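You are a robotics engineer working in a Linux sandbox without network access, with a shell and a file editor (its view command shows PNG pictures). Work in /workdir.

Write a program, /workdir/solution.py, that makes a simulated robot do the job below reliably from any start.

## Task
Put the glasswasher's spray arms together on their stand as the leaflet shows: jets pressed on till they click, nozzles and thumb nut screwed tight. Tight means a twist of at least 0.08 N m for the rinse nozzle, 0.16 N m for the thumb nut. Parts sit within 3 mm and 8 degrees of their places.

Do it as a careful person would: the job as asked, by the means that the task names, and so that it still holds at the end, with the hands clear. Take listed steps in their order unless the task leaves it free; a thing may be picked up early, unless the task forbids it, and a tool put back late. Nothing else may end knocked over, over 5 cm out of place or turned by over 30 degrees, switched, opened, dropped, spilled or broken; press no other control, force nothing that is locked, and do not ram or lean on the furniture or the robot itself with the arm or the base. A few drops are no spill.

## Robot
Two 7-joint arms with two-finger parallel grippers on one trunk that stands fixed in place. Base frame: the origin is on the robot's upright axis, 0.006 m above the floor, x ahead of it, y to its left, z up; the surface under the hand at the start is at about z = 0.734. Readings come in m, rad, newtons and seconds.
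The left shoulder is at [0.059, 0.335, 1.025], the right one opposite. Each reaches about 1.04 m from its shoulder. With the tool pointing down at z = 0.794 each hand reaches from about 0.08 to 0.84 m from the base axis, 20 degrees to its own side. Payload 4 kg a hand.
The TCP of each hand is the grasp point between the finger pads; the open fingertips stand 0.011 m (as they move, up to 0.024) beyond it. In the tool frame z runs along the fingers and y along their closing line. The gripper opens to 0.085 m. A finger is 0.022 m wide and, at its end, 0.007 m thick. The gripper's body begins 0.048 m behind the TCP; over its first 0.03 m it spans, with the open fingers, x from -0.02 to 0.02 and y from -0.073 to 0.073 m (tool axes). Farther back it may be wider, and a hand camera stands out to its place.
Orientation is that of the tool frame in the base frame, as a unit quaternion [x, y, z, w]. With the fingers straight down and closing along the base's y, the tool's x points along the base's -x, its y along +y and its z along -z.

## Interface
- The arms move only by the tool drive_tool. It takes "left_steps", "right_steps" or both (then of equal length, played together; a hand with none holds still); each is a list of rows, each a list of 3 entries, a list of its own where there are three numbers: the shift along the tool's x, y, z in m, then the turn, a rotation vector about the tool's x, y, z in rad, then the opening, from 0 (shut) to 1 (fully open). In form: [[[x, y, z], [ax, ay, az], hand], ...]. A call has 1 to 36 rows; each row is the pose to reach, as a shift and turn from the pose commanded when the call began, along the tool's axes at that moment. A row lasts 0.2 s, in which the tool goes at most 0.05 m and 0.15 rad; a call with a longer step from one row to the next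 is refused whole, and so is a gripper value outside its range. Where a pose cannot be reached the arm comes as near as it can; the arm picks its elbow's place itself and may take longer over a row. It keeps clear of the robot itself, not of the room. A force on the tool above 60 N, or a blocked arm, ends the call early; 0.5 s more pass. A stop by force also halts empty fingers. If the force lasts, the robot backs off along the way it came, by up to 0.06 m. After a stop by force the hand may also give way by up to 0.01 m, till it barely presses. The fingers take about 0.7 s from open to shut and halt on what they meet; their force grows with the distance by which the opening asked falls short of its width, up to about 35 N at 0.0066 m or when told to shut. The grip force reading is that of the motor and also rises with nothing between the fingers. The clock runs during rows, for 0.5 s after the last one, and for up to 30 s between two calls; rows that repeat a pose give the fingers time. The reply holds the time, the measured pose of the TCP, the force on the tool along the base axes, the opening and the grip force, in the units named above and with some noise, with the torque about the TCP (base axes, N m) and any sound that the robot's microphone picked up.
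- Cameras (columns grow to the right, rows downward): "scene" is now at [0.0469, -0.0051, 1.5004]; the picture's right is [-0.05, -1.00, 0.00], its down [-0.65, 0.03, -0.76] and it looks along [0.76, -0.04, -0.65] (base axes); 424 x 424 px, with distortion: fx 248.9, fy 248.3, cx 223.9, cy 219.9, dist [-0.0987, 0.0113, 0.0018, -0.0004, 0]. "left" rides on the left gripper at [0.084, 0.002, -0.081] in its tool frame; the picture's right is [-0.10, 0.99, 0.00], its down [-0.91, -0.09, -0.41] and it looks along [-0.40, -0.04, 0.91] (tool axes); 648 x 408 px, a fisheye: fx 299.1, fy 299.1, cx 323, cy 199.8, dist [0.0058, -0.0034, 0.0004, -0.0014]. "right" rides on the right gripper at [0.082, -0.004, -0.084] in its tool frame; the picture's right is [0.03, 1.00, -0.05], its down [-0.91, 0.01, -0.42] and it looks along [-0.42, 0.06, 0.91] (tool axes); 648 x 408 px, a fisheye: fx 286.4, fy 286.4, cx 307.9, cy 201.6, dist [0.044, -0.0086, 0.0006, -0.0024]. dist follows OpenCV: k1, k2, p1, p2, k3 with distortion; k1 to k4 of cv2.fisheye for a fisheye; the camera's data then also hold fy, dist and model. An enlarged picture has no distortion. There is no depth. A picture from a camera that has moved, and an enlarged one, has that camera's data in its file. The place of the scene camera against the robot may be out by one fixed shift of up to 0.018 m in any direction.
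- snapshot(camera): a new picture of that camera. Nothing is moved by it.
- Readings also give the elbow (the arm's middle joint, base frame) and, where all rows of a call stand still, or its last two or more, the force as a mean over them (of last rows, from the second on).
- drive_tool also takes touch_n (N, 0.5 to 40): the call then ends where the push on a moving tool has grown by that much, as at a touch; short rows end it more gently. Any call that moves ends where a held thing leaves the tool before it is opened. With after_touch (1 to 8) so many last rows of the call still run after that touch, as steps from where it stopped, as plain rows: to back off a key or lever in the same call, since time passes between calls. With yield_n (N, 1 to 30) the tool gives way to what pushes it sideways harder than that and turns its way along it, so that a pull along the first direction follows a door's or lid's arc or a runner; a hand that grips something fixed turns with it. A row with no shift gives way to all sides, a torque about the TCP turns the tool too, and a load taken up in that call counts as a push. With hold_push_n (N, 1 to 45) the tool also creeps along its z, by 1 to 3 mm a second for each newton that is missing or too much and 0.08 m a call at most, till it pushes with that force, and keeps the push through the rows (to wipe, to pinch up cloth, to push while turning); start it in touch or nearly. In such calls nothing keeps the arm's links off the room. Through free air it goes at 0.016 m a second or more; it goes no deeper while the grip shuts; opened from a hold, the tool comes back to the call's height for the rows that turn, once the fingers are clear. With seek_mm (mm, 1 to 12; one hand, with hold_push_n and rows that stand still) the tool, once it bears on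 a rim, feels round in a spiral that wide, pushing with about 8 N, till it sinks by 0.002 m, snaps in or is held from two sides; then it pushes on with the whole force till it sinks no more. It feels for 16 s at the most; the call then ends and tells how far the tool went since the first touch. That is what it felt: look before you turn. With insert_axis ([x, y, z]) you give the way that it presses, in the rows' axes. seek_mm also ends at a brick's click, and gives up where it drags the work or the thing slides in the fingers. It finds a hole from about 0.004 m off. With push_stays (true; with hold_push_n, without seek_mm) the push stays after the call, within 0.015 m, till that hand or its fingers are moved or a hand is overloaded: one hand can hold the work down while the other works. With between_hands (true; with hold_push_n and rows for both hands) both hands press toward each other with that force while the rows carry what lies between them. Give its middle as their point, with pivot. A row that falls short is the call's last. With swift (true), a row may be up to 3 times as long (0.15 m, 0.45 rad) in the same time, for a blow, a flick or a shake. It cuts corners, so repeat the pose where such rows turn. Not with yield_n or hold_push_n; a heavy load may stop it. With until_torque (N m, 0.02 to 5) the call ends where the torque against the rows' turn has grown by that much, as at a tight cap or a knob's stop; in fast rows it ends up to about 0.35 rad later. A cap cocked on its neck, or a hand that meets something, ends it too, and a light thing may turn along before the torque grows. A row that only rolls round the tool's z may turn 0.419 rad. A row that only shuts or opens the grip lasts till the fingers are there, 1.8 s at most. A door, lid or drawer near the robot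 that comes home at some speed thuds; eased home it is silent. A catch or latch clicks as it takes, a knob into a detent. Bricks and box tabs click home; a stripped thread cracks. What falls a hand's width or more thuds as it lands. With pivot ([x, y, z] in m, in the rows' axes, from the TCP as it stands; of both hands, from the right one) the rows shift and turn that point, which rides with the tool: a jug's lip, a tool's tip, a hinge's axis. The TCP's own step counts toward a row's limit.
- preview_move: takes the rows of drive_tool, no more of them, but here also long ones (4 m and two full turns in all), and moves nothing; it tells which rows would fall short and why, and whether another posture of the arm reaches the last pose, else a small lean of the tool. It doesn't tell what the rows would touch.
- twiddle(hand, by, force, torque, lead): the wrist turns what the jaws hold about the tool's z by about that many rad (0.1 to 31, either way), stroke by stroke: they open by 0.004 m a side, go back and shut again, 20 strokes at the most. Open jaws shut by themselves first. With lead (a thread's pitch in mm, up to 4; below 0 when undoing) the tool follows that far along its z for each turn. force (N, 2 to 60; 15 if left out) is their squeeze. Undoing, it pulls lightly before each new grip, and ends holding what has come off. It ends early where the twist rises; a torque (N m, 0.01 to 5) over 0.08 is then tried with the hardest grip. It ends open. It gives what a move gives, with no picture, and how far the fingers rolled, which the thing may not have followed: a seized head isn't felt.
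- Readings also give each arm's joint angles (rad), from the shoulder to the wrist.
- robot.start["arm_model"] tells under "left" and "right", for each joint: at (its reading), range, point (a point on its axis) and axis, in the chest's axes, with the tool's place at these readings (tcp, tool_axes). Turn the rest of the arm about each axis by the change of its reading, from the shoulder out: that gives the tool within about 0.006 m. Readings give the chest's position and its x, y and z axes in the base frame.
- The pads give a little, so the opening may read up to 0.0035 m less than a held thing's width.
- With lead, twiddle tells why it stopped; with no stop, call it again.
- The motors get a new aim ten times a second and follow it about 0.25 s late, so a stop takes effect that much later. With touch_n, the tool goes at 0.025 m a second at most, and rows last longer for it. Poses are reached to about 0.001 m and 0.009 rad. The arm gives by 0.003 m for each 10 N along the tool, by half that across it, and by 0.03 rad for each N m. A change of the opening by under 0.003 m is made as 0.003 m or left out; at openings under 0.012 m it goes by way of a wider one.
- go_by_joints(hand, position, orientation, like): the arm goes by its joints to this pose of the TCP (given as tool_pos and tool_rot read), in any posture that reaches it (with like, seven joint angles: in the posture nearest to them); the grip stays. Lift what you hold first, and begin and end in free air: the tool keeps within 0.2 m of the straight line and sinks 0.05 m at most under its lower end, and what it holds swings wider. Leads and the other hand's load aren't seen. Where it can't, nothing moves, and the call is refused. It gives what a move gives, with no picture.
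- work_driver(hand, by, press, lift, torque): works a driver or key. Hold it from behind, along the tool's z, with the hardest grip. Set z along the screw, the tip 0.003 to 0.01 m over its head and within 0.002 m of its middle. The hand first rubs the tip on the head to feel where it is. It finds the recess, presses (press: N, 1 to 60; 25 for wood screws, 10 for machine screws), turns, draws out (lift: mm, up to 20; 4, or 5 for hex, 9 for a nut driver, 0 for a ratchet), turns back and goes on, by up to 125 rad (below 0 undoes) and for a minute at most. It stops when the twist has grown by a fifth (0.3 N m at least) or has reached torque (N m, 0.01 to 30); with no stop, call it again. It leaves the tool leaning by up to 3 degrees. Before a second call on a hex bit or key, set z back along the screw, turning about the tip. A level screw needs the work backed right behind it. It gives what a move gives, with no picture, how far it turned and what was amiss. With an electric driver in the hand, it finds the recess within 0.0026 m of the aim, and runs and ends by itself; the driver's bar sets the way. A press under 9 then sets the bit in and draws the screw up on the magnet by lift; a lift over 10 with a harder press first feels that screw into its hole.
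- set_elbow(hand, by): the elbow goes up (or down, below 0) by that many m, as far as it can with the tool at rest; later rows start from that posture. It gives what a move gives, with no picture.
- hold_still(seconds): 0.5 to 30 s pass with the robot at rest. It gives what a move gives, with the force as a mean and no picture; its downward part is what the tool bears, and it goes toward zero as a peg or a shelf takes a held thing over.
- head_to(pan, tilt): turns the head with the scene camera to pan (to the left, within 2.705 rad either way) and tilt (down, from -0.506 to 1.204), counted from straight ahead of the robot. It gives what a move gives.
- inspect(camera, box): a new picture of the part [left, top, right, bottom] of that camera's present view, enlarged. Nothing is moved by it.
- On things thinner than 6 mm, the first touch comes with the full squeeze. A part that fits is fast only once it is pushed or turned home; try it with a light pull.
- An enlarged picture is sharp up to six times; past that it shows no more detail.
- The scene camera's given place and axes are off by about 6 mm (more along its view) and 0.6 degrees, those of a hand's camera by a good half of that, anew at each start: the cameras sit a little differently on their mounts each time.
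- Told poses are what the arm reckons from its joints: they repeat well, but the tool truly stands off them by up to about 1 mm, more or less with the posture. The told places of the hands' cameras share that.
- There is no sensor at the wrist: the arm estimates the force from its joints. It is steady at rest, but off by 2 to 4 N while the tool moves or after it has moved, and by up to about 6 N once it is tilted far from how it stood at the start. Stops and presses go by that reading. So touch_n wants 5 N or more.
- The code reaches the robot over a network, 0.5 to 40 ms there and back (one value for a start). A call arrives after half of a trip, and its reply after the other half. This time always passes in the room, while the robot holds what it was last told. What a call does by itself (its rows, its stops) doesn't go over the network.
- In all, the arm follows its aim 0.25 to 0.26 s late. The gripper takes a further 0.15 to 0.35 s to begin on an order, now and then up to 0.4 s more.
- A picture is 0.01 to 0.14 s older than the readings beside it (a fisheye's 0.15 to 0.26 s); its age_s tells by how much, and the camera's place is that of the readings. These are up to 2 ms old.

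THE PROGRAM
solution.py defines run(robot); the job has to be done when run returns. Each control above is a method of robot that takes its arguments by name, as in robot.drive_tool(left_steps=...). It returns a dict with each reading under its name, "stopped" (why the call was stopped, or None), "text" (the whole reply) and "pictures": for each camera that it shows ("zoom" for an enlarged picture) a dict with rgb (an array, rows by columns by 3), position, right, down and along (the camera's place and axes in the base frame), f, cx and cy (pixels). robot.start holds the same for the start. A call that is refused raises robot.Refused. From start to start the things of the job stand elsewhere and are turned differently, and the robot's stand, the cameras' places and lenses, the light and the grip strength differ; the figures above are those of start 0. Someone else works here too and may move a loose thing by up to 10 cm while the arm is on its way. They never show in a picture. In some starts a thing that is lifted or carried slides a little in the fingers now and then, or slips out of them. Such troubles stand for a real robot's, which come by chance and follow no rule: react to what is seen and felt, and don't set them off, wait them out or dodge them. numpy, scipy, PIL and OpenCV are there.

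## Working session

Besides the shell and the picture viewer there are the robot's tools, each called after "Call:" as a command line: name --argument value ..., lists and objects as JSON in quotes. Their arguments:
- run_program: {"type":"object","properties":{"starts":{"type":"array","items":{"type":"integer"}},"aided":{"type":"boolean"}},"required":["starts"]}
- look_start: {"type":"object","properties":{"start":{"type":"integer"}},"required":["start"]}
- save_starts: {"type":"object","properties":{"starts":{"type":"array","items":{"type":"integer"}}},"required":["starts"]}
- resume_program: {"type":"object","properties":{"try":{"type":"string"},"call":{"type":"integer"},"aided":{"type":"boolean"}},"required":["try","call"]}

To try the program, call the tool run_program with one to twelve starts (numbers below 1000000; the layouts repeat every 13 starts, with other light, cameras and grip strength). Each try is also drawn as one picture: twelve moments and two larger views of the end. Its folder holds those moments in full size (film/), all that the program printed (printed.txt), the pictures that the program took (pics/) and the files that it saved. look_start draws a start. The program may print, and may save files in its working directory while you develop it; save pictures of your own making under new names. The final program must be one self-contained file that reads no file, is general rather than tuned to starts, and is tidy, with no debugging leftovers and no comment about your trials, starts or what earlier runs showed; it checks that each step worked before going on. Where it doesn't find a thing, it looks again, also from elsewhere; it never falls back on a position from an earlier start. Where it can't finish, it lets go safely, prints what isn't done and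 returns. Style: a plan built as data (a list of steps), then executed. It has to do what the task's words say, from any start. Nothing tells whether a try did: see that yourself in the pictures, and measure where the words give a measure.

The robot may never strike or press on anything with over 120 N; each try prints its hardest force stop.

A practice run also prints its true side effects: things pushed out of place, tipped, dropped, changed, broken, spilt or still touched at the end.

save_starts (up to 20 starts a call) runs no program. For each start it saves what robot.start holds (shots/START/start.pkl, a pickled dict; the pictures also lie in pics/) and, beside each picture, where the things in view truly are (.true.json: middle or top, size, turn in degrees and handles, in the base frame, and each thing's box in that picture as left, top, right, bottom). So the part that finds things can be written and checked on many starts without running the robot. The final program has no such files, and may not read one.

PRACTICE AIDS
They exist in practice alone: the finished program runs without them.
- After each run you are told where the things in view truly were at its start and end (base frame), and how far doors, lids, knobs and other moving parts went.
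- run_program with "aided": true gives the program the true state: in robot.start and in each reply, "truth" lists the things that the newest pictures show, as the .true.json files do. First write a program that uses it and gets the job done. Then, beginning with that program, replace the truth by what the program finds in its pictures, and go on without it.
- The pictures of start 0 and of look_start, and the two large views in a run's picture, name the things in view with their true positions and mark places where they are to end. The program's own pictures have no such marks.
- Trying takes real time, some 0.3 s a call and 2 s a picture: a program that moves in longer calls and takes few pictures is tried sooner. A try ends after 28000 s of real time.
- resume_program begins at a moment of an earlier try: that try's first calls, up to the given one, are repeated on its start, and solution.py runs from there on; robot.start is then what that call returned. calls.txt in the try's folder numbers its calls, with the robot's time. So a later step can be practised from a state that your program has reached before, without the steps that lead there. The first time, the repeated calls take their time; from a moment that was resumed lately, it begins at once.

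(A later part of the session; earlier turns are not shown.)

```bash
cd /workdir && cat src/g_moves.py
```

```text
# ---------------------------------------------------------------- moving about the bench

LEANS = (0.0, 0.15, 0.3, 0.42, 0.54, 0.66, 0.8, 0.92)
TIPPING_LEANS = (-0.7, -0.5, -0.3, 0.0, 0.3, 0.5, 0.7, 0.9, 1.05)
PLAY, FARTHEST_JUT, SHOULDER_ROOM = 12 * MM, 32 * MM, 0.12 * spokes(4)
LONGEST_STROKE, ALONG_THE_ARM = 2.4, 0.95

Grasp = namedtuple('Grasp', 'cost arm part start hold goal', defaults=(None,) * 5)


class Mover:
    """Chooses poses for the hands and takes them there, clear of what is on the bench."""

    def __init__(self, robot):
        self.link, self.bench = Link(robot), Bench()
        self.arms = [Arm(self.link, side) for side in ('right', 'left')]
        self.ahead = float(robot.start['head pan, tilt'][0])
        self.mark_area([np.array([arm.pose.p, self.parking(arm).p]) for arm in self.arms])

    def mark_area(self, outlines):
        """Notes the work area: what lies between the shoulders and some outlines is taken to be open above."""
        area = convex(np.vstack(outlines + [arm.shoulder + SHOULDER_ROOM for arm in self.arms]))
        for arm in self.arms:
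            arm.area = area

    def parking(self, arm):
        point = arm.shoulder + 0.28 * heading(self.ahead)
        return Pose(np.r_[point[:2], self.bench.overhead + 0.08], tool_axes(self.ahead))

    @property
    def hands(self):
        """The arms whose cameras can be trusted."""
        return [arm for arm in self.arms if arm.calibrated]

    def strain(self, arm, pose):
        """The cost of a pose by reach, wrist twist and how far the hand juts out of the work area."""
        stretch, twist = arm.stretch(pose), abs(arm.twist(pose))
        if not 0.3 < stretch < REACH or twist > 2.0 or pose.R[2, 2] > -0.48:
            return math.inf
        jut, hand = arm.jut(pose), pose @ np.outer((0, -WRIST_TO_TCP), Z)
        if jut > FARTHEST_JUT + max(0.0, -inside(arm.area, pose.p)):
            return math.inf
        if any(norm((hand - self.parking(other).p)[:, :2]).min() < 0.22 for other in self.arms if other is not arm):
            return math.inf
        return (max(0.0, stretch - 0.68, 0.38 - stretch) / 0.04) ** 2 + (twist / 1.3) ** 2 + (jut / 0.03) ** 2

    def crowding(self, arm, pose, body, obstacles):
        """The cost of a pose by how near the hand comes to things, there and on the way down to it."""
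        fingers, wrist = ((pose @ shape.skin[:, 0])[:, 2].min() for shape in (body, arm.wrist))
        if min(fingers, wrist - 12 * MM) < self.bench.ground(pose.p)[2] + 1.5 * MM:
            return math.inf
        points = pose.inverse @ obstacles[norm(obstacles - pose.p) < 0.28]
        if body.rise(points, pose.R[2], 1.5 * MM) > 0:
            return math.inf
        return (max(0.0, 9 * MM - body.distance(points)) / (4 * MM)) ** 2

    def cost(self, arm, pose, body, obstacles, headroom):
        cost = max(self.strain(arm, pose), self.strain(arm, pose + headroom * Z))
        return cost + self.crowding(arm, pose, body, obstacles) if math.isfinite(cost) else cost

    def clear_of(self, pose, body, obstacles, margin):
        """The pose, raised as far as the hand needs to be clear of the obstacles."""
        points = pose.inverse @ obstacles[norm(obstacles - pose.p) < 0.35]
        return pose + body.rise(points, pose.R[2], margin) * Z

    def carry(self, arm, goal):
        """Goes up, across and down to a pose, no higher than what lies between calls for."""
        start, body, obstacles = arm.aim, arm.body(), self.bench.obstacles(arm.held)
        line = [start] + arm.route(start, goal, 15 * MM, 0.08)
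        margin = 22 * MM if len(line) > 9 else 9 * MM
        heights = np.array([self.clear_of(pose, body, obstacles, margin).p[2] for pose in line])
        heights = np.minimum(np.maximum.accumulate(heights), np.maximum.accumulate(heights[::-1])[::-1])
        places = np.arange(len(line))
        heights = (heights - 15 * MM * (abs(places[:, None] - places) - 1).clip(min=0)).max(axis=1)
        poses = [start]
        for pose in [pose + (height - pose.p[2]) * Z for pose, height in zip(line, heights)] + [goal]:
            poses += arm.line(poses[-1], arm.within_reach(pose))
        arm.follow_tucked(poses[1:])

    def rise(self, arm):
        """Takes a hand straight up over all the work."""
        if arm.pose.p[2] < self.bench.overhead - 5 * MM:
            arm.follow_tucked(arm.upward(self.bench.overhead - arm.pose.p[2], 25 * MM))

    def travel(self, arm, goal):
        """Takes a hand to a pose, with the other hand out of its way."""
        for other in self.arms:
            if other is not arm:
                self.park(other)
        arm.parked = False
        far = norm((goal.p - arm.pose.p)[:2]) > 0.2 or abs(arm.twist(goal) - arm.twist(arm.pose)) > 0.6
        if far and not arm.held:
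            self.rise(arm)
            arm.jump(arm.within_reach(goal + max(0.0, self.bench.overhead - goal.p[2]) * Z))
        self.carry(arm, goal)

    def park(self, arm):
        if not arm.parked:
            self.rise(arm)
            arm.jump(self.parking(arm))
            arm.parked = True

    def nearest_arm(self, point, arms=None):
        return min(arms or self.hands, key=lambda arm: norm(arm.shoulder - point) - 0.05 * arm.calibrated + 0.03 * arm.parked)

    def overlook(self, arm, point, height=0.39):
        """Takes a hand's camera high over a point of the bench."""
        point, options = self.bench.floor(point), []
        for lean, aside, back in itertools.product((0.25, 0.4, 0.55, 0.7), (0, -0.3, 0.3), (0, 0.07, -0.07, 0.14, -0.14)):
            yaw = arm.bearing(point) + aside
            axes = tool_axes(yaw, lean)
            eye = point + height * math.cos(lean - 0.25) * Z - (back + height * math.sin(lean - 0.25)) * heading(yaw)
            pose = Pose(eye - axes @ arm.camera.p, axes)
            pose += max(0.0, self.bench.overhead - pose.p[2]) * Z
            options.append((self.strain(arm, pose) + 8 * lean + 60 * abs(back), pose))
        if not cheapest(options):
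            raise Trouble(f'the {arm.side} hand cannot get over {point.round(2)}')
        self.travel(arm, cheapest(options)[1])
        arm.open(FULL_GAP)

    def viewpoint(self, arm, pose, point, earlier, slant=0.0):
        """A pose near the given one from which a point shows past the hand, and differently than before."""
        body, obstacles, assembly = arm.body(), self.bench.obstacles(arm.held), self.bench.assembly()
        marks = point + MM * Z + 9 * MM * np.vstack([spokes(8), NO_SHIFT])
        marks = marks[~assembly.hides(marks, point + Z)]
        options = []
        for shift in grid(0.06, 0.02) * (1 + 2 * slant):
            candidate = self.clear_of(arm.within_reach(pose + shift + 24 * MM * Z) + -6 * MM * Z, body, obstacles, 12 * MM)
            camera = candidate @ arm.camera
            sight = unit(camera.p - point)
            hidden = (body.hides(candidate.inverse @ marks, arm.camera @ (25 * MM * Z)) | assembly.hides(marks, camera.p)).mean()
            cost = 20 * hidden + norm(candidate.p - pose.p) / 0.05 + 0.5 * self.strain(arm, candidate)
            cost += (max(0.0, math.acos(-sight @ camera.R[:, 2]) - 0.4) / 0.05) ** 2
            for view in earlier:
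                cost += (max(0.0, 0.3 - norm(sight - unit(view.pose.p - point))) / 0.08) ** 2
            if slant or not earlier:
                cost += ((norm(sight[:2]) - slant) / (0.05 if slant else 0.15)) ** 2
            options.append((cost, candidate))
        if not cheapest(options):
            raise Trouble(f'the {arm.side} hand cannot get a view of {point.round(2)}')
        return cheapest(options)[1]

    def ways_to_look(self, arm, point):
        """The easy poses of a hand, reckoned from a point, in which its camera faces that point."""
        ways = [tool_axes(arm.bearing(point) + twist, lean)
                for twist, lean in itertools.product((0, 0.5, -0.5, 1, -1, 1.4, -1.4), (0.4, 0.2, 0.55, 0, 0.8, -0.2))
                if lean * abs(math.sin(twist)) < 0.47]
        poses = [Pose(-axes @ (arm.camera @ (0.195 * Z)), axes) for axes in ways]
        return [pose for pose in poses if self.strain(arm, pose + point) < 2.5]

    def calibrate(self, arm, name, top):
        """Looks at the top of one part from many sides to learn how the hand's camera truly sits.

        The first time, this also gives the size of the kit and the height of the table.
        """
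        bench = self.bench
        kind = bench.kit[name]
        guess = np.r_[np.zeros(6), top, 1.0]
        doubt = np.r_[[3 * MM] * 3, [0.005] * 3, 0.01, 0.01, (MM, 0.003) if bench.measured else (0.015, 0.06)]
        state, sightings = guess, []

        def misses(values):
            error, found = Pose(values[:3], turn(values[3:6])), [(values - guess) / doubt]
            for camera, seen in sightings:
                miss = (camera @ error).inverse @ values[6:9] - seen * values[9]
                found.append((miss - 0.6 * unit(seen) * (miss @ unit(seen))) / (0.2 * MM))
            return np.concatenate(found)

        ways = self.ways_to_look(arm, top)
        chosen = [ways[0] @ Pose(back * arm.camera.R[:, 2]) for back in (-0.1, 0.02)]
        for _ in range(6):
            chosen.append(max(ways, key=lambda way: min(np.linalg.norm(way.R - other.R) for other in chosen)))
        for way in chosen[:2] + sorted(chosen[2:], key=lambda way: arm.twist(way + top)):
            top = state[6:9]
            pose = arm.within_reach(way + top)
            if arm.posture(pose + 50 * MM * Z) is None:
                continue
            arm.jump(pose + 50 * MM * Z)
            arm.follow_tucked(arm.line(arm.aim, pose))
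            view = arm.look_at(top, kind.radius + 14 * MM)
            shape = kind.core.at(Pose(-kind.height * state[9] * Z), state[9])
            poses = [Pose(top + share * (view.pose.p - top)) for share in np.linspace(-0.12, 0.12, 11)]
            score, found = search([view], shape, poses, grid(14 * MM, MM), MM, [5 * MM] * 3 + [0] * 3)[0]
            if score < 0.45:
                raise Trouble(f'the {name} is not where it was seen')
            sightings.append((view.pose @ arm.mount_error.inverse, view.pose.inverse @ found.p / state[9]))
            state = least_squares(misses, state, x_scale=doubt, loss='soft_l1').x
            arm.mount_error = Pose(state[:3], turn(state[3:6]))
        if len(sightings) < 3 or np.percentile(abs(misses(state)), 85) > 4:
            raise Trouble(f'the views of the {arm.side} camera do not agree')
        arm.calibrated = True
        if not bench.measured:
            bench.table += state[8] - kind.height * state[9] - bench.floor(state[6:9])[2]
            bench.size, bench.measured = bench.size * state[9], True
            bench.kit = make_kit(bench.size)

    def holds(self, kind, best_lean):
        """The ways to hold an upright part, as (cost, hold)."""
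        across, size, holds = 2 * kind.radius, self.bench.size, []
        for lean in LEANS:
            grips = [(0, 0, 0, 3 * MM, across)]
            if kind.round:
                grips += [(6 + abs(x), x * MM, 0, 3 * MM, across) for x in (-6, -3, 3, 6)]
            else:
                places, width, _ = BAR_GRIPS[kind.name]
                grips += [(25 * abs(skew), 0, skew, 3 * MM, across) for skew in (-0.1, 0.1, -0.2, 0.2)]
                grips += [(3, side * places[0] * size, 0, 3 * MM, width * size) for side in (-1, 1)]
            if kind.height > 21.5 * MM:
                grips.append((2 + 20 * lean ** 2, 0, 0, TRAY_RIM - TRAY_FLOOR + 2 * MM, across))
            holds += [(cost + ((lean - best_lean) / 0.3) ** 2, Hold(upright(x * X, skew) @ grip_pose(width, lean, low), width))
                      for cost, x, skew, low, width in grips]
        return holds

    def tipping_holds(self, part):
        """The ways to hold a round part so as to tip it, or by its ends if it lies level, as (cost, hold)."""
        kind, rest = part.kind, part.kind.rest(part.tilt)
        grips = [(0, yaw, 2 * kind.radius) for yaw in (0, math.pi)]
        if abs(part.tilt - LYING) < 0.1:
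            grips += [(2, yaw, kind.height) for yaw in (-math.pi / 2, math.pi / 2)]
        low = (rest @ (kind.height / 2 * Z))[2] - min(kind.height / 2, kind.radius) + 2 * MM
        return [(cost + (lean / 0.7) ** 2 + (x / 4) ** 2,
                 Hold(rest.inverse @ upright(ORIGIN, yaw) @ (grip_pose(width, lean, low) + x * MM * X), width))
                for (cost, yaw, width), lean, x in itertools.product(grips, TIPPING_LEANS, (-7, -4, 0, 4, 7))]

    def choose_grasp(self, part, holds, goals, headroom):
        """The cheapest way to take a part, in one of the holds, to one of the goals, given as (cost, pose)."""
        obstacles, goals, best = self.bench.obstacles(part), ranked(goals), Grasp(math.inf)
        for (awkward, hold), arm in itertools.product(ranked(holds), self.hands):
            effort = awkward + 10 * norm(part.pose.p - arm.shoulder)
            body = arm.body(hold.width + PLAY)
            start = effort < best.cost and cheapest(
                (effort + self.cost(arm, pose @ hold.pose, body, obstacles, 50 * MM), pose) for pose in part.likenesses())
            for extra, goal in goals if start else []:
                if start[0] + extra >= best.cost:
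                    break
                cost = start[0] + extra + self.cost(arm, goal @ hold.pose, body, obstacles, headroom)
                if cost < best.cost and all(arm.posture(pose @ hold.pose) is not None for pose in (start[1], goal)):
                    best = Grasp(cost, arm, part, start[1], hold, goal)
        return best

    def choose_stance(self, part, hold_at, gap, turns):
        """The hand and grip for working on a fitted part that needs so many turns.

        Returns the arm, its pose reckoned from the part's top, and how far it can swing clockwise from there.
        """
        obstacles, home, options = self.bench.obstacles(part), self.bench.point(part.seat, part.seat.z), []
        for arm, lean in itertools.product(self.hands, LEANS):
            body, yaws = arm.body(gap), arm.bearing(home) + np.linspace(-1.5, 1.5, 31)
            costs = np.array([self.cost(arm, upright(home, yaw) @ hold_at(lean), body, obstacles, 35 * MM)
                              for yaw in yaws])
            if turns and part.seat.x:
                costs[abs(wrap(yaws - part.parent.pose.yaw, math.pi)) > ALONG_THE_ARM] = math.inf
            effort = 3 * lean + 0.3 * arm.parked
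            for last, first in itertools.combinations(range(len(yaws)), 2):
                swing = min(yaws[first] - yaws[last], LONGEST_STROKE)
                options.append((effort + costs[last:first + 1].mean() + 3 * turns / swing, arm, lean, yaws[first], swing))
        if not cheapest(options):
            raise Trouble(f'no hand can get at the {part.kind.name}')
        _, arm, lean, yaw, swing = cheapest(options)
        return arm, upright(-part.kind.height * Z, yaw) @ hold_at(lean), swing

    def close_in(self, arm, pose, later=()):
        """Lowers the open fingers round something, with the elbow set for the poses that come later."""
        height = arm.aim.p[2] - pose.p[2]
        arm.tuck([*arm.line(arm.aim, pose), *later])
        arm.follow(arm.line(arm.aim, pose + height * Z) + [pose + (height - 4 * MM) * Z])
        if arm.feel(pose, 8, 3 * MM) and norm(arm.pose.p - pose.p) > 2 * MM:
            raise Trouble('the fingers met something on their way down')

    def pick(self, grasp):
        """Takes up a loose part."""
        _, arm, part, part.pose, hold, _ = grasp
        kind = part.kind
        self.travel(arm, part.pose @ hold.pose + (np.ptp((part.pose @ kind.core.edges[:, 0])[:, 2]) + 14 * MM) * Z)
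        arm.open(max(hold.width, 2 * kind.radius) + PLAY)
        self.bench.check_loose(part, arm.look_at(part.middle, kind.radius * (1 if kind.round else 2) + 14 * MM))
        arm.open(hold.width + PLAY)
        self.close_in(arm, part.pose @ hold.pose)
        part.came_from = part.pose
        arm.shut_on(hold.width)
        part.attach(arm)
        part.local += -(part.local @ hold.pose.p)[1] * Y
        arm.held, arm.held_width = part, hold.width
        arm.lift(20 * MM, 7 * MM)

    def let_go(self, arm, parent=None, pose=None):
        part, arm.held = arm.held, None
        arm.relax()
        part.attach(parent, pose)
        arm.open(arm.held_width + PLAY)

    def set_down(self, arm, pose):
        """Puts the held part down on the bench at about a pose."""
        part = arm.held
        tool = pose @ part.local.inverse
        self.travel(arm, tool + 25 * MM * Z)
        arm.feel(tool + -2 * MM * Z, 6)
        self.let_go(arm)
        arm.lift(45 * MM, 10 * MM)

    def shove(self, thing, grips, width, shift, angle):
        """Grips a thing of the assembly, slides it by a shift and swings it by an angle round the spindle.

        grips: frames on the thing, on the line between the fingers at the height of their lowest corner.
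        """
        bench = self.bench

        def moved(pose, share):
            return pose.turned(share * angle * Z, bench.stand.pose.p) + share * shift

        moving = [other for other in bench.things if other.rides_on(bench.stand if norm(shift) else thing)]
        everything, resting = bench.obstacles(), bench.obstacles(*moving)
        options = []
        for arm in self.hands:
            body = arm.body(width + PLAY)
            for grip, lean in itertools.product(grips, LEANS):
                hold = grip @ grip_pose(width, lean, 0)
                pose = thing.pose @ hold
                cost = self.cost(arm, pose, body, everything, 60 * MM) + (lean / 0.5) ** 2 + 0.5 * arm.parked
                for share in (0.33, 0.67, 1):
                    cost += self.cost(arm, moved(pose, share), body, resting, 60 * MM) / 3 if math.isfinite(cost) else 0
                options.append((cost, arm, hold, grip))
        if not cheapest(options):
            raise Trouble(f'no hand can get hold of the {thing.kind.name}')
        _, arm, hold, grip = cheapest(options)
        arm.open(width + PLAY)
        over = self.clear_of(thing.pose @ hold + 45 * MM * Z, arm.body(0), everything, 15 * MM)
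        self.travel(arm, arm.within_reach(over))
        expected = thing.pose @ grip.p
        bench.track([arm.look(bench.assembly().skin[:, 0])])
        if norm(thing.pose @ grip.p - expected) > 8 * MM:
            raise Trouble(f'the {thing.kind.name} has moved')
        level = upright(thing.pose @ grip.p, (thing.pose @ grip).yaw) @ grip.inverse @ hold
        count = 4 + int(norm(shift) / (4 * MM) + abs(angle) / 0.05)
        path = [moved(level, (i + 1) / count) for i in range(count)]
        self.close_in(arm, level, path)
        arm.shut_on(width)
        arm.drive(path)
        arm.relax()
        carried = bench.stand if norm(shift) else thing
        carried.pose = moved(carried.pose, 1)
        arm.open(width + PLAY)
        arm.lift(over.p[2] - level.p[2], 10 * MM)
        return arm
```

```bash
cd /workdir && cat src/e_arm.py src/z_dev.py
```

```text
# ---------------------------------------------------------------- the arms

WRIST_TO_TCP, REACH, ELBOW_IN, ELBOW_ROOM = 0.309, 0.722, 0.15, 0.055


class Link:
    """Calls the robot and keeps its newest readings."""

    def __init__(self, robot):
        self.robot, self.readings, self.clicks = robot, robot.start, 0

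    def call(self, control, **arguments):
        try:
            reply = getattr(self.robot, control)(**arguments)
        except self.robot.Refused as refusal:
            raise Trouble(f'{control} was refused: {refusal}') from refusal
        if 't' in reply:
            self.readings = reply
        self.clicks += any(sound in str(reply.get('heard')) for sound in ('snap', 'click'))
        return reply


class Arm:
    """One arm with its gripper and its camera."""

    def __init__(self, link, side):
        self.link, self.side = link, side
        start = link.robot.start
        model, chest = start['arm_model'][side], Pose(start['chest position'], np.transpose(start['chest axes']))
        self.rest, self.limits = np.array(model['at']), np.array(model['range'])
        self.joint_points, self.joint_axes = chest @ model['point'], unit(np.array(model['axis'])) @ chest.R.T
        self.rest_pose = chest @ Pose(model['tcp'], np.transpose(model['tool_axes']))
        self.shoulder = np.r_[self.joint_points[0, :2], self.joint_points[1, 2]]
        picture = start['pictures'].get(side) or link.call('snapshot', camera=side)['pictures'][side]
        self.lens, self.mount = Lens(picture), self.pose.inverse @ camera_pose(picture)
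        self.wrist = wrist_shape(self.mount.p)
        self.mount_error, self.calibrated, self.aim = Pose(), False, self.pose
        self.opening, self.held, self.held_width, self.parked = FULL_GAP, None, 0.0, False
        self.area = None

    def reading(self, name):
        return np.array(self.link.readings[f'{self.side}_{name}'])

    @property
    def pose(self):
        return Pose(self.reading('tool_pos'), Rotation.from_quat(self.reading('tool_rot')).as_matrix())

    @property
    def gap(self):
        return float(self.reading('finger_gap'))

    @property
    def angles(self):
        return self.reading('joint angles')

    @property
    def lag(self):
        """How far the tool stands over its aim. The arm is springy, so this tells of a force better than the reading."""
        return self.pose.p[2] - self.aim.p[2]

    @property
    def load(self):
        return np.array([self.reading('contact_force'), self.reading('ft_torque')])

    @property
    def empty(self):
        return not self.held or self.gap < 0.4 * self.held_width

    @property
    def camera(self):
        return self.mount @ self.mount_error

    def body(self, gap=None):
        """The hand with what it holds, in the tool's frame."""
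        shape = finger_shape(self.gap if gap is None else gap) + self.wrist
        return shape + self.held.kind.shape.at(self.held.local) if self.held else shape

    def bearing(self, point):
        return bearing(point - self.shoulder)

    def twist(self, pose):
        """How far the camera is turned from the side of the hand that faces away from the shoulder."""
        return wrap(math.atan2(pose.R[0, 1], -pose.R[1, 1]) - self.bearing(pose.p))

    def stretch(self, pose):
        return float(norm(pose @ (-WRIST_TO_TCP * Z) - self.shoulder))

    def jut(self, pose):
        """How far the hand stands out of the work area, beyond which there may be a wall."""
        return max(0.0, -inside(self.area, pose @ self.wrist.skin[:, 0]).min())

    def within_reach(self, pose):
        """The pose, drawn level toward the shoulder if the arm is too short for it."""
        wrist = pose @ (-WRIST_TO_TCP * Z) - self.shoulder
        excess = norm(wrist[:2]) - math.sqrt((REACH + 4 * MM) ** 2 - wrist[2] ** 2)
        return pose + -max(excess, 0) * heading(bearing(wrist))

    def forward(self, angles):
        """The tool's pose at some joint angles, how it moves with each joint, and the elbow's place."""
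        moved, points, axes = Pose(), [], []
        for point, axis, change in zip(self.joint_points, self.joint_axes, angles - self.rest):
            points.append(moved @ point)
            axes.append(moved.R @ axis)
            moved = moved.turned(axes[-1] * change, points[-1])
        pose = moved @ self.rest_pose
        return pose, np.c_[np.cross(axes, pose.p - points), axes].T, points[3]

    def solve(self, angles, pose, free=1):
        """The joint angles for a pose that the least motion leads to, as the arm itself picks them, or None."""
        for _ in range(50):
            now, rates, _ = self.forward(angles)
            miss, rates = np.r_[pose.p - now.p, turn_vector(pose.R @ now.R.T)], rates * free
            if abs(miss).max() < 3e-4:
                return angles
            change = rates.T @ np.linalg.solve(rates @ rates.T + 1e-4 * np.eye(6), miss)
            angles = np.clip(angles + change * min(1, 0.3 / abs(change).max()), *(self.limits + [0.08, -0.08]).T)
        return None

    def posture(self, pose):
        """Joint angles for a pose with the elbow up and a little inward, or None."""
        sense = self.joint_axes[0, 2]
        guess = [sense * self.bearing(pose @ (-WRIST_TO_TCP * Z)), 0.7, ELBOW_IN, 1.0, 0, 1.2, sense * self.twist(pose)]
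        return self.solve(np.array(guess), pose, np.arange(7) != 2)

    def clear_run(self, angles, poses):
        """Through how many of the poses the elbow would stay up, and swung inward or well within the work area."""
        as_reckoned = self.forward(angles)[0] @ self.aim.inverse
        for count, pose in enumerate(poses):
            found = self.solve(angles, as_reckoned @ pose)
            angles = angles if found is None else found
            inward = math.sin(angles[1]) * math.sin(angles[2])
            if not -0.4 < inward < 0.72 or (inward < 0.02 and inside(self.area, self.forward(angles)[2]) < ELBOW_ROOM):
                return count
        return len(poses)

    def tuck(self, poses):
        """Swings the elbow, with the tool at rest in free air, so that it stays clear longest along the poses."""
        here, rates, _ = self.forward(self.angles)
        trails = [([self.angles], sense * np.linalg.svd(rates)[2][-1]) for sense in (1, -1)]
        longest, hops = self.clear_run(self.angles, poses), []
        while trails and longest < len(poses):
            trail, way = trails.pop(0)
            angles = self.solve(trail[-1] + 0.2 * way / abs(way).max(), here)
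            if angles is not None and len(trail) < 12 and norm(angles - trail[-1]) > 0.1:
                trails.append((trail + [angles], angles - trail[-1]))
                run = self.clear_run(angles, poses)
                if run > longest:
                    longest, hops = run, trail[1:] + [angles]
        for angles in hops:
            if not self.hop(self.aim, angles):
                break

    def line(self, start, goal, step=25 * MM, angle=0.1):
        """Poses from start (left out) to goal; the hand turns the way that does not wind up the wrist."""
        spin = self.twist(goal) - self.twist(start) + wrap(self.bearing(goal.p) - self.bearing(start.p))
        if abs(wrap(spin)) < 0.5:
            spin = wrap(spin)
        tilt = turn_vector(turn(-spin * Z) @ goal.R @ start.R.T)
        count = math.ceil(max(1, norm(goal.p - start.p) / step, (abs(spin) + norm(tilt)) / angle))
        return [Pose(start.p + t * (goal.p - start.p), turn(t * spin * Z) @ turn(t * tilt) @ start.R)
                for t in np.arange(1, count + 1) / count]

    def route(self, start, goal, step=25 * MM, angle=0.1):
        """A line, bent toward the middle of the work area where the hand would jut out on the way."""
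        allowed, middle = max(self.jut(start), self.jut(goal)), self.area.mean(axis=0)
        return [pose + max(0.0, self.jut(pose) - allowed) * heading(bearing(middle - pose.p))
                for pose in self.line(start, goal, step, angle)]

    def drive(self, poses, **stops):
        """Goes through the poses, in one row each where that will do; returns why it was stopped, or None."""
        path = [self.aim]
        for pose in poses:
            last, step = path[-1], path[-1].inverse @ pose
            count = 1 + int(max(norm(step.p) / 0.045, norm(turn_vector(step.R)) / 0.14))
            path += [last.toward(pose, (i + 1) / count) for i in range(count)]
        for first in range(1, len(path), 36):
            batch = path[first:first + 36]
            steps = [self.aim.inverse @ pose for pose in batch]
            steps = [[step.p.tolist(), turn_vector(step.R).tolist(), self.opening / FULL_GAP] for step in steps]
            stopped = self.link.call('drive_tool', **{f'{self.side}_steps': steps}, **stops)['stopped']
            self.aim = self.pose if stopped else batch[-1]
            if self.held and self.empty:
                raise Trouble(f'the {self.held.kind.name} is no longer between the fingers')
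            if stopped:
                return stopped
        return None

    def expect_no_stop(self, stopped):
        if stopped:
            raise Trouble(f'the {self.side} arm was stopped: {stopped}')

    def follow(self, poses):
        """Goes through free air and comes to rest."""
        self.expect_no_stop(self.drive(poses + poses[-1:]))
        self.aim = self.aim.toward(self.pose, 0.3 if norm(self.pose.p - self.aim.p) < 2 * MM else 1)

    def follow_tucked(self, poses):
        """Goes through free air, and halts to set the elbow right wherever it would swing out."""
        count = self.clear_run(self.angles, poses)
        while poses:
            if count:
                self.follow(poses[:count])
            poses = poses[count:]
            self.tuck(poses)
            count = max(2, self.clear_run(self.angles, poses))

    def glide(self, goal, step=25 * MM, angle=0.1):
        self.follow(self.line(self.aim, goal, step, angle))

    def upward(self, height, step):
        return [self.within_reach(pose) for pose in self.line(self.aim, self.aim + height * Z, step)]

    def lift(self, height, step=15 * MM):
        self.follow(self.upward(height, step))

    def feel(self, goal, force=7, step=1.5 * MM):
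        """Goes slowly toward a pose; tells whether a touch ended the move."""
        return bool(self.drive(self.line(self.aim, goal, step), touch_n=force))

    def bear_on(self, goal):
        """Goes down toward a pose till the hand bears lightly on something."""
        if self.feel(goal):
            for pose in self.line(self.aim, goal, 2 * MM):
                if self.drive([pose]) or self.lag > 4.5 * MM:
                    break

    def push(self, way, force, rows):
        """Lets the tool creep along a way till it pushes with a force."""
        self.drive([self.aim] * rows, hold_push_n=force, insert_axis=(way @ self.aim.R).tolist())

    def relax(self):
        """Takes off most of the force with which the hand bears on something."""
        if norm(self.pose.p - self.aim.p) > 2 * MM:
            self.drive([self.aim.toward(self.pose, 0.8)])

    def hop(self, goal, angles):
        """Goes to a pose by the joints; tells whether there was a way."""
        try:
            reply = self.link.call('go_by_joints', hand=self.side, position=goal.p.tolist(),
                                   orientation=Rotation.from_matrix(goal.R).as_quat().tolist(), like=angles.tolist())
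        except Trouble:
            return False
        self.aim = self.pose if reply['stopped'] else goal
        self.expect_no_stop(reply['stopped'])
        return True

    def jump(self, goal):
        """Goes to a pose high over the work: by the joints, unless the hand would swing out on that way."""
        angles = self.posture(goal)
        if angles is not None:
            juts = [self.jut(self.forward(between)[0]) for between in np.linspace(self.angles, angles, 9)]
            if max(juts) < max(juts[0], juts[-1]) + 8 * MM and self.hop(goal, angles):
                return
        self.follow_tucked(self.route(self.aim, goal))

    def open(self, gap):
        gap = float(np.clip(gap, 0, FULL_GAP))
        if gap != self.opening or self.gap < gap - 3 * MM:
            self.opening = gap
            self.drive([self.aim] * 2)

    def shut_on(self, width):
        self.open(0)
        if not 0.94 * width - 3.5 * MM < self.gap < width + 2.5 * MM:
            raise Trouble(f'the fingers shut to {self.gap / MM:.0f} mm on something {width / MM:.0f} mm wide')

    def look(self, points=None):
        """An enlarged picture of the points, or the camera's whole view."""
        if points is None:
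            picture = self.link.call('snapshot', camera=self.side)['pictures'][self.side]
        else:
            pixels = np.clip(self.lens.pixels((self.pose @ self.camera).inverse @ points), 0, self.lens.size)
            low, high = pixels.min(axis=0), pixels.max(axis=0)
            half = int(np.clip((high - low).max() / 2 + 14, 54, self.lens.size.min() / 2))
            u, v = np.clip((low + high) / 2, half, self.lens.size - half).astype(int).tolist()
            box = [u - half, v - half, u + half, v + half]
            picture = self.link.call('inspect', camera=self.side, box=box)['pictures']['zoom']
        return View(picture, camera_pose(picture) @ self.mount_error, finger_shape(self.gap).at(self.pose))

    def look_at(self, point, radius):
        return self.look(point + radius * spokes(8))




# ================= development harness =================
import builtins as _b, pickle as _pk, time as _tm, traceback as _tb, sys as _sys, base64 as _b64, zlib as _zl
np.set_printoptions(precision=4,suppress=True,linewidth=200)
_D=dict(n=0,truth={},rec=[],log=None,job=None,t=0,fresh=[])
_NAMES={'stand':'spindle stand','bush':'bearing bush','sleeve':'spacer sleeve','nut':'thumb nut','jet':'wash jet','nozzle':'rinse nozzle','wash arm':'wash arm','rinse arm':'rinse arm'}
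def _log(*a):
    if _D['log']: _b.print(*a,file=_D['log'],flush=True)
def print(*a):
    _log('!!',*a); _b.print(*a)
def _r(v,k=1,n=1): return '['+' '.join(f'{x*k:.{n}f}' for x in np.ravel(v))+']'
class _Rec:
    def __init__(s,robot): s._r=robot; s.start=robot.start; s.Refused=robot.Refused; s._keep('start',{},robot.start)
    def _keep(s,name,kw,r):
        e={k:v for k,v in r.items() if k not in('pictures','text')}
        e['pictures']={c:{k:(v if k!='rgb' else None) for k,v in p.items()} for c,p in (r.get('pictures') or {}).items()}
        _D['rec'].append((name,kw,e))
        if r.get('truth'): _D['fresh']=r['truth']
    def __getattr__(s,name):
        def f(**kw):
            _D['n']+=1
            try: r=getattr(s._r,name)(**kw)
            except s.Refused as e:
                _log(f' #{_D["n"]} {name} REFUSED {e}'); _D['rec'].append((name,kw,str(e))); raise
            s._keep(name,kw,r)
            if 't' in r:
                _D['t']=r['t']; h=kw.get('hand') or ('left' if 'left_steps' in kw else 'right')
                opt={k:v for k,v in kw.items() if k not in('left_steps','right_steps','hand','position','orientation','like','insert_axis')}
                ex={k:r[k] for k in('heard','fingers rolled','strokes') if r.get(k) is not None}
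                q=r[h+'_joint angles']
                _log(f' #{_D["n"]} {name[:5]} {h[0]} n={len(kw.get(h+"_steps",[]))} t={r["t"]:.0f} p={_r(r[h+"_tool_pos"],1000)} F={_r(r[h+"_contact_force"],1,0)} gap={r[h+"_finger_gap"]*1000:.1f} q3={q[2]:.2f} q4={q[3]:.2f} q7={q[6]:.1f} ey={r[h+"_elbow"][1]:.2f}',opt or '',ex or '',str(r['stopped'] or '')[:90])
            else: _log(f' #{_D["n"]} {name}',kw.get('box',''))
            return r
        return f
def _vs(thing):
    c=[t for t in _D['fresh'] if t['name']==_NAMES[thing.kind.name]]
    if not c: return ''
    h={'wash arm':27/24,'rinse arm':22/20}.get(thing.kind.name,1)*thing.kind.height
    m=thing.pose@(h/2*Z); t=min(c,key=lambda t:norm(np.array(t['centre'])-m))
    y='' if thing.kind.round else f' yaw {np.degrees(wrap(thing.pose.yaw-np.radians(t["yaw"]),np.pi)):.1f}'
    return f'{thing.kind.name} err{_r(m-t["centre"],1000)}{y} tilt {np.degrees(np.arccos(min(1,thing.pose.R[2,2]))):.1f}/{t["tilt"]}'
def _gs(g):
    if not g.arm: return 'none'
    a,b=g.start@g.hold.pose,g.goal@g.hold.pose; L=lambda p:math.asin(p.R[2,0])
    return f'{g.cost:.1f} {g.arm.side} lean {L(a):.2f}->{L(b):.2f} at {_r(g.hold.pose.p,1000,0)} twist {g.arm.twist(a):.2f}->{g.arm.twist(b):.2f} stretch {g.arm.stretch(a):.3f}->{g.arm.stretch(b):.3f} tilt {g.part.tilt:.1f}->{math.acos(min(1,g.goal.R[2,2])):.1f}'
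def _after(cls,name,fn):
    old=getattr(cls,name)
    def new(self,*a,**k):
        r=old(self,*a,**k); _log('   ',name,fn(self,r,*a)); return r
    setattr(cls,name,new)
_search=search
def search(*a,**k):
    r=_search(*a,**k); who=_sys._getframe(1).f_code.co_name
    if who not in('candidates','<listcomp>','<genexpr>'): _log('      search',who,_r([s for s,_ in r],1,2))
    return r
_after(Bench,'candidates',lambda s,r,v,core,shape,col,*a:f'{col} r={norm(core.edges[:,0,:2]).max()*1000:.0f} '+' '.join(f'{x:.2f}' for x,_ in r))
_rs=Bench.resting
def _rs2(s,v,k,p,t):
    r=_rs(s,v,k,p,t); _D.setdefault('rs',[]).append(f'{k.name[:3]}{t:.1f}:{r[0]:.2f}'.replace('0.','.')); return r
Bench.resting=_rs2
_after(Bench,'identify',lambda s,r,*a:f'{r[0]:.2f} {_vs(r[1]) or r[1].kind.name} {_r(r[1].middle,1000,0)} | '+' '.join(_D.pop('rs')))
_after(Bench,'make_out_arm',lambda s,r,*a:f'{r[0]:.2f} {_vs(r[1]) or r[1].kind.name} tilt {r[1].tilt:.2f}')
_after(Bench,'check_loose',lambda s,r,p,*a:_vs(p))
_held=Bench.check_held
def _ch(s,p,v,*a):
    l=p.local; r=_held(s,p,v,*a); d=l.inverse@p.local
    _log('    check_held',f'{match([v],p.kind.shape,p.pose):.2f} d{_r(d@(p.kind.height/2*Z)-p.kind.height/2*Z,1000)} r{_r(np.degrees(turn_vector(d.R)))}',_vs(p)); return r
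Bench.check_held=_ch
_after(Bench,'track',lambda s,r,*a:f'{_r(s.stand.pose.p,1000)} {np.degrees(s.stand.pose.yaw):.1f} '+'; '.join((f'rel {np.degrees(wrap(t.local.yaw,np.pi)):.1f} ' if t.parent else '')+_vs(t) for t in s.fitted.values() if not t.kind.round))
_after(Bench,'find_stand',lambda s,r,*a:r and _vs(s.stand))
_after(Bench,'sight',lambda s,r,t,p,*a:f'{_r(r,1000)} moved {_r(r-p,1000)}')
_after(Bench,'heights_on',lambda s,r,seat,*a:_r(r,1000)+(_vs(s.fitted[seat.name]) if seat.name in s.fitted else ''))
_after(Mover,'calibrate',lambda s,r,arm,name,*a:f'{arm.side} {name} {_r(arm.mount.R@arm.mount_error.p,1000)} {_r(np.degrees(turn_vector(arm.mount_error.R)),1,2)} size {s.bench.size*1000:.4f} table {s.bench.table:.4f}')
_after(Mover,'choose_grasp',lambda s,r,*a:_gs(r))
_after(Job,'outline_tray',lambda s,r,arm,i:f'{_r(s.bench.trays[i].mean(0),1000,0)} {_r(norm(np.diff(s.bench.trays[i],axis=0))[:2],1000,0)}')
_after(Mover,'choose_stance',lambda s,r,*a:f'{r[0].side} lean {math.acos(min(1,-r[1].R[2,2])):.2f} swing {r[2]:.1f}')
def _py(thing):
    c=[t for t in _D['fresh'] if t['name']==_NAMES[thing.kind.name]]
    return c and (lambda t:f"{_r(t['centre'],1000)} yaw {t['yaw']} tilt {t['tilt']}")(min(c,key=lambda t:norm(np.array(t['centre'])-thing.middle)))
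_after(Job,'stroke',lambda s,r,arm,p,*a:f'{_py(p)} | {_py(p.parent)} q3 {arm.reading("joint angles")[2]:.2f}')
def _tw(s,r,arm,p,axis,*a):
    a,b=[e for _,_,e in _D['rec'][-3:-1]]; d=lambda k:np.array(a[arm.side+k])-b[arm.side+k]
    return f'{r:.2f} dT {d("_ft_torque")[2]:.2f} dF {np.cross(d("_contact_force"),axis-s.bench.stand.pose.p)[2]:.2f} grip {a[arm.side+"_gripper_force"]} {_py(p)} | {_py(p.parent)}'
_after(Job,'try_twist',_tw)
_after(Job,'offer',lambda s,r,arm,seat,yaw,aside:f'{seat.name} aside {_r(aside,1000)} depth {(r[1]-arm.held.pose.p[2])*1000:.1f} foot {arm.held.pose.p[2]*1000:.1f} lag {arm.lag*1000:.1f} {_py(arm.held)}')
_after(Job,'press',lambda s,r,arm,*a:f'{r} {_py(s.bench.stand)}')
def _state(job):
    b=job.bench; P=lambda p:p and (p.p,p.R)
    names={id(t):n for n,t in b.fitted.items()}
    return dict(arms=[(P(a.mount_error),a.calibrated,a.opening,a.parked,a.rest,a.joint_points,a.joint_axes,P(a.rest_pose),P(a.mount)) for a in job.arms],ahead=job.ahead,
        bench=(b.table,b.size,b.measured,b.trays,None),loose=[(t.kind.name,P(t.pose)) for t in b.loose],
        fitted=[(n,t.kind.name,P(t.local),names.get(id(t.parent)),t.fast) for n,t in b.fitted.items()])
def _restore(job,s):
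    b=job.bench; Q=lambda p:p and Pose(*p); job.ahead=s['ahead']
    for a,v in zip(job.arms,s['arms']):
        a.mount_error,a.calibrated,a.opening,a.parked,a.rest,a.joint_points,a.joint_axes,a.rest_pose,a.mount=Q(v[0]),*v[1:7],Q(v[7]),Q(v[8])
    b.table,b.size,b.measured,b.trays,p=s['bench']; b.kit=make_kit(b.size)
    if b.trays: job.mark_area(b.trays)
    b.loose=[Thing(b.kit[k],Q(p)) for k,p in s['loose']]
    seats={x.name:x for st in PLAN for x in st.arguments if isinstance(x,Seat)}
    for n,k,p,par,*fast in s['fitted']:
        t=b.fitted[n]=Thing(b.kit[k],Q(p)); t.parent=b.fitted.get(par); t.seat=seats.get(n); t.fast=fast[0]; t.seated=True
_carry=carry_out
def carry_out(job,step):
    i=(PLAN+[WITHDRAW]).index(step)
    if _RESUME and i<_RESUME[0]: return True
    if _RESUME and i==_RESUME[0]: _restore(job,_pk.loads(_zl.decompress(_b64.b64decode(_RESUME[1]))))
    if _STOP is not None and i>=_STOP: raise KeyboardInterrupt
    _D['job']=job; _D.setdefault('states',{})[i]=(_D['n'],_state(job))
    _log(f'== {i} {step.words}  (call {_D["n"]}, t {_D["t"]:.0f}, cpu {_tm.process_time():.0f}, wall {_tm.time()-_D["t0"]:.0f})')
    return _carry(job,step)
_run=run
def run(robot,save=True):
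    _D['log']=_D['log'] or open('log.txt','w'); _D['t0']=_tm.time()
    try: _run(_Rec(robot))
    except KeyboardInterrupt: pass
    except Exception: _log(_tb.format_exc()[-700:]); _b.print('CRASH')
    _log(f'== end (call {_D["n"]}, t {_D["t"]:.0f}, cpu {_tm.process_time():.0f}, wall {_tm.time()-_D["t0"]:.0f})')
    if save: _pk.dump(dict(rec=_D['rec'],states=_D.get('states'),resume=_RESUME),open('rec.pkl','wb'))
```

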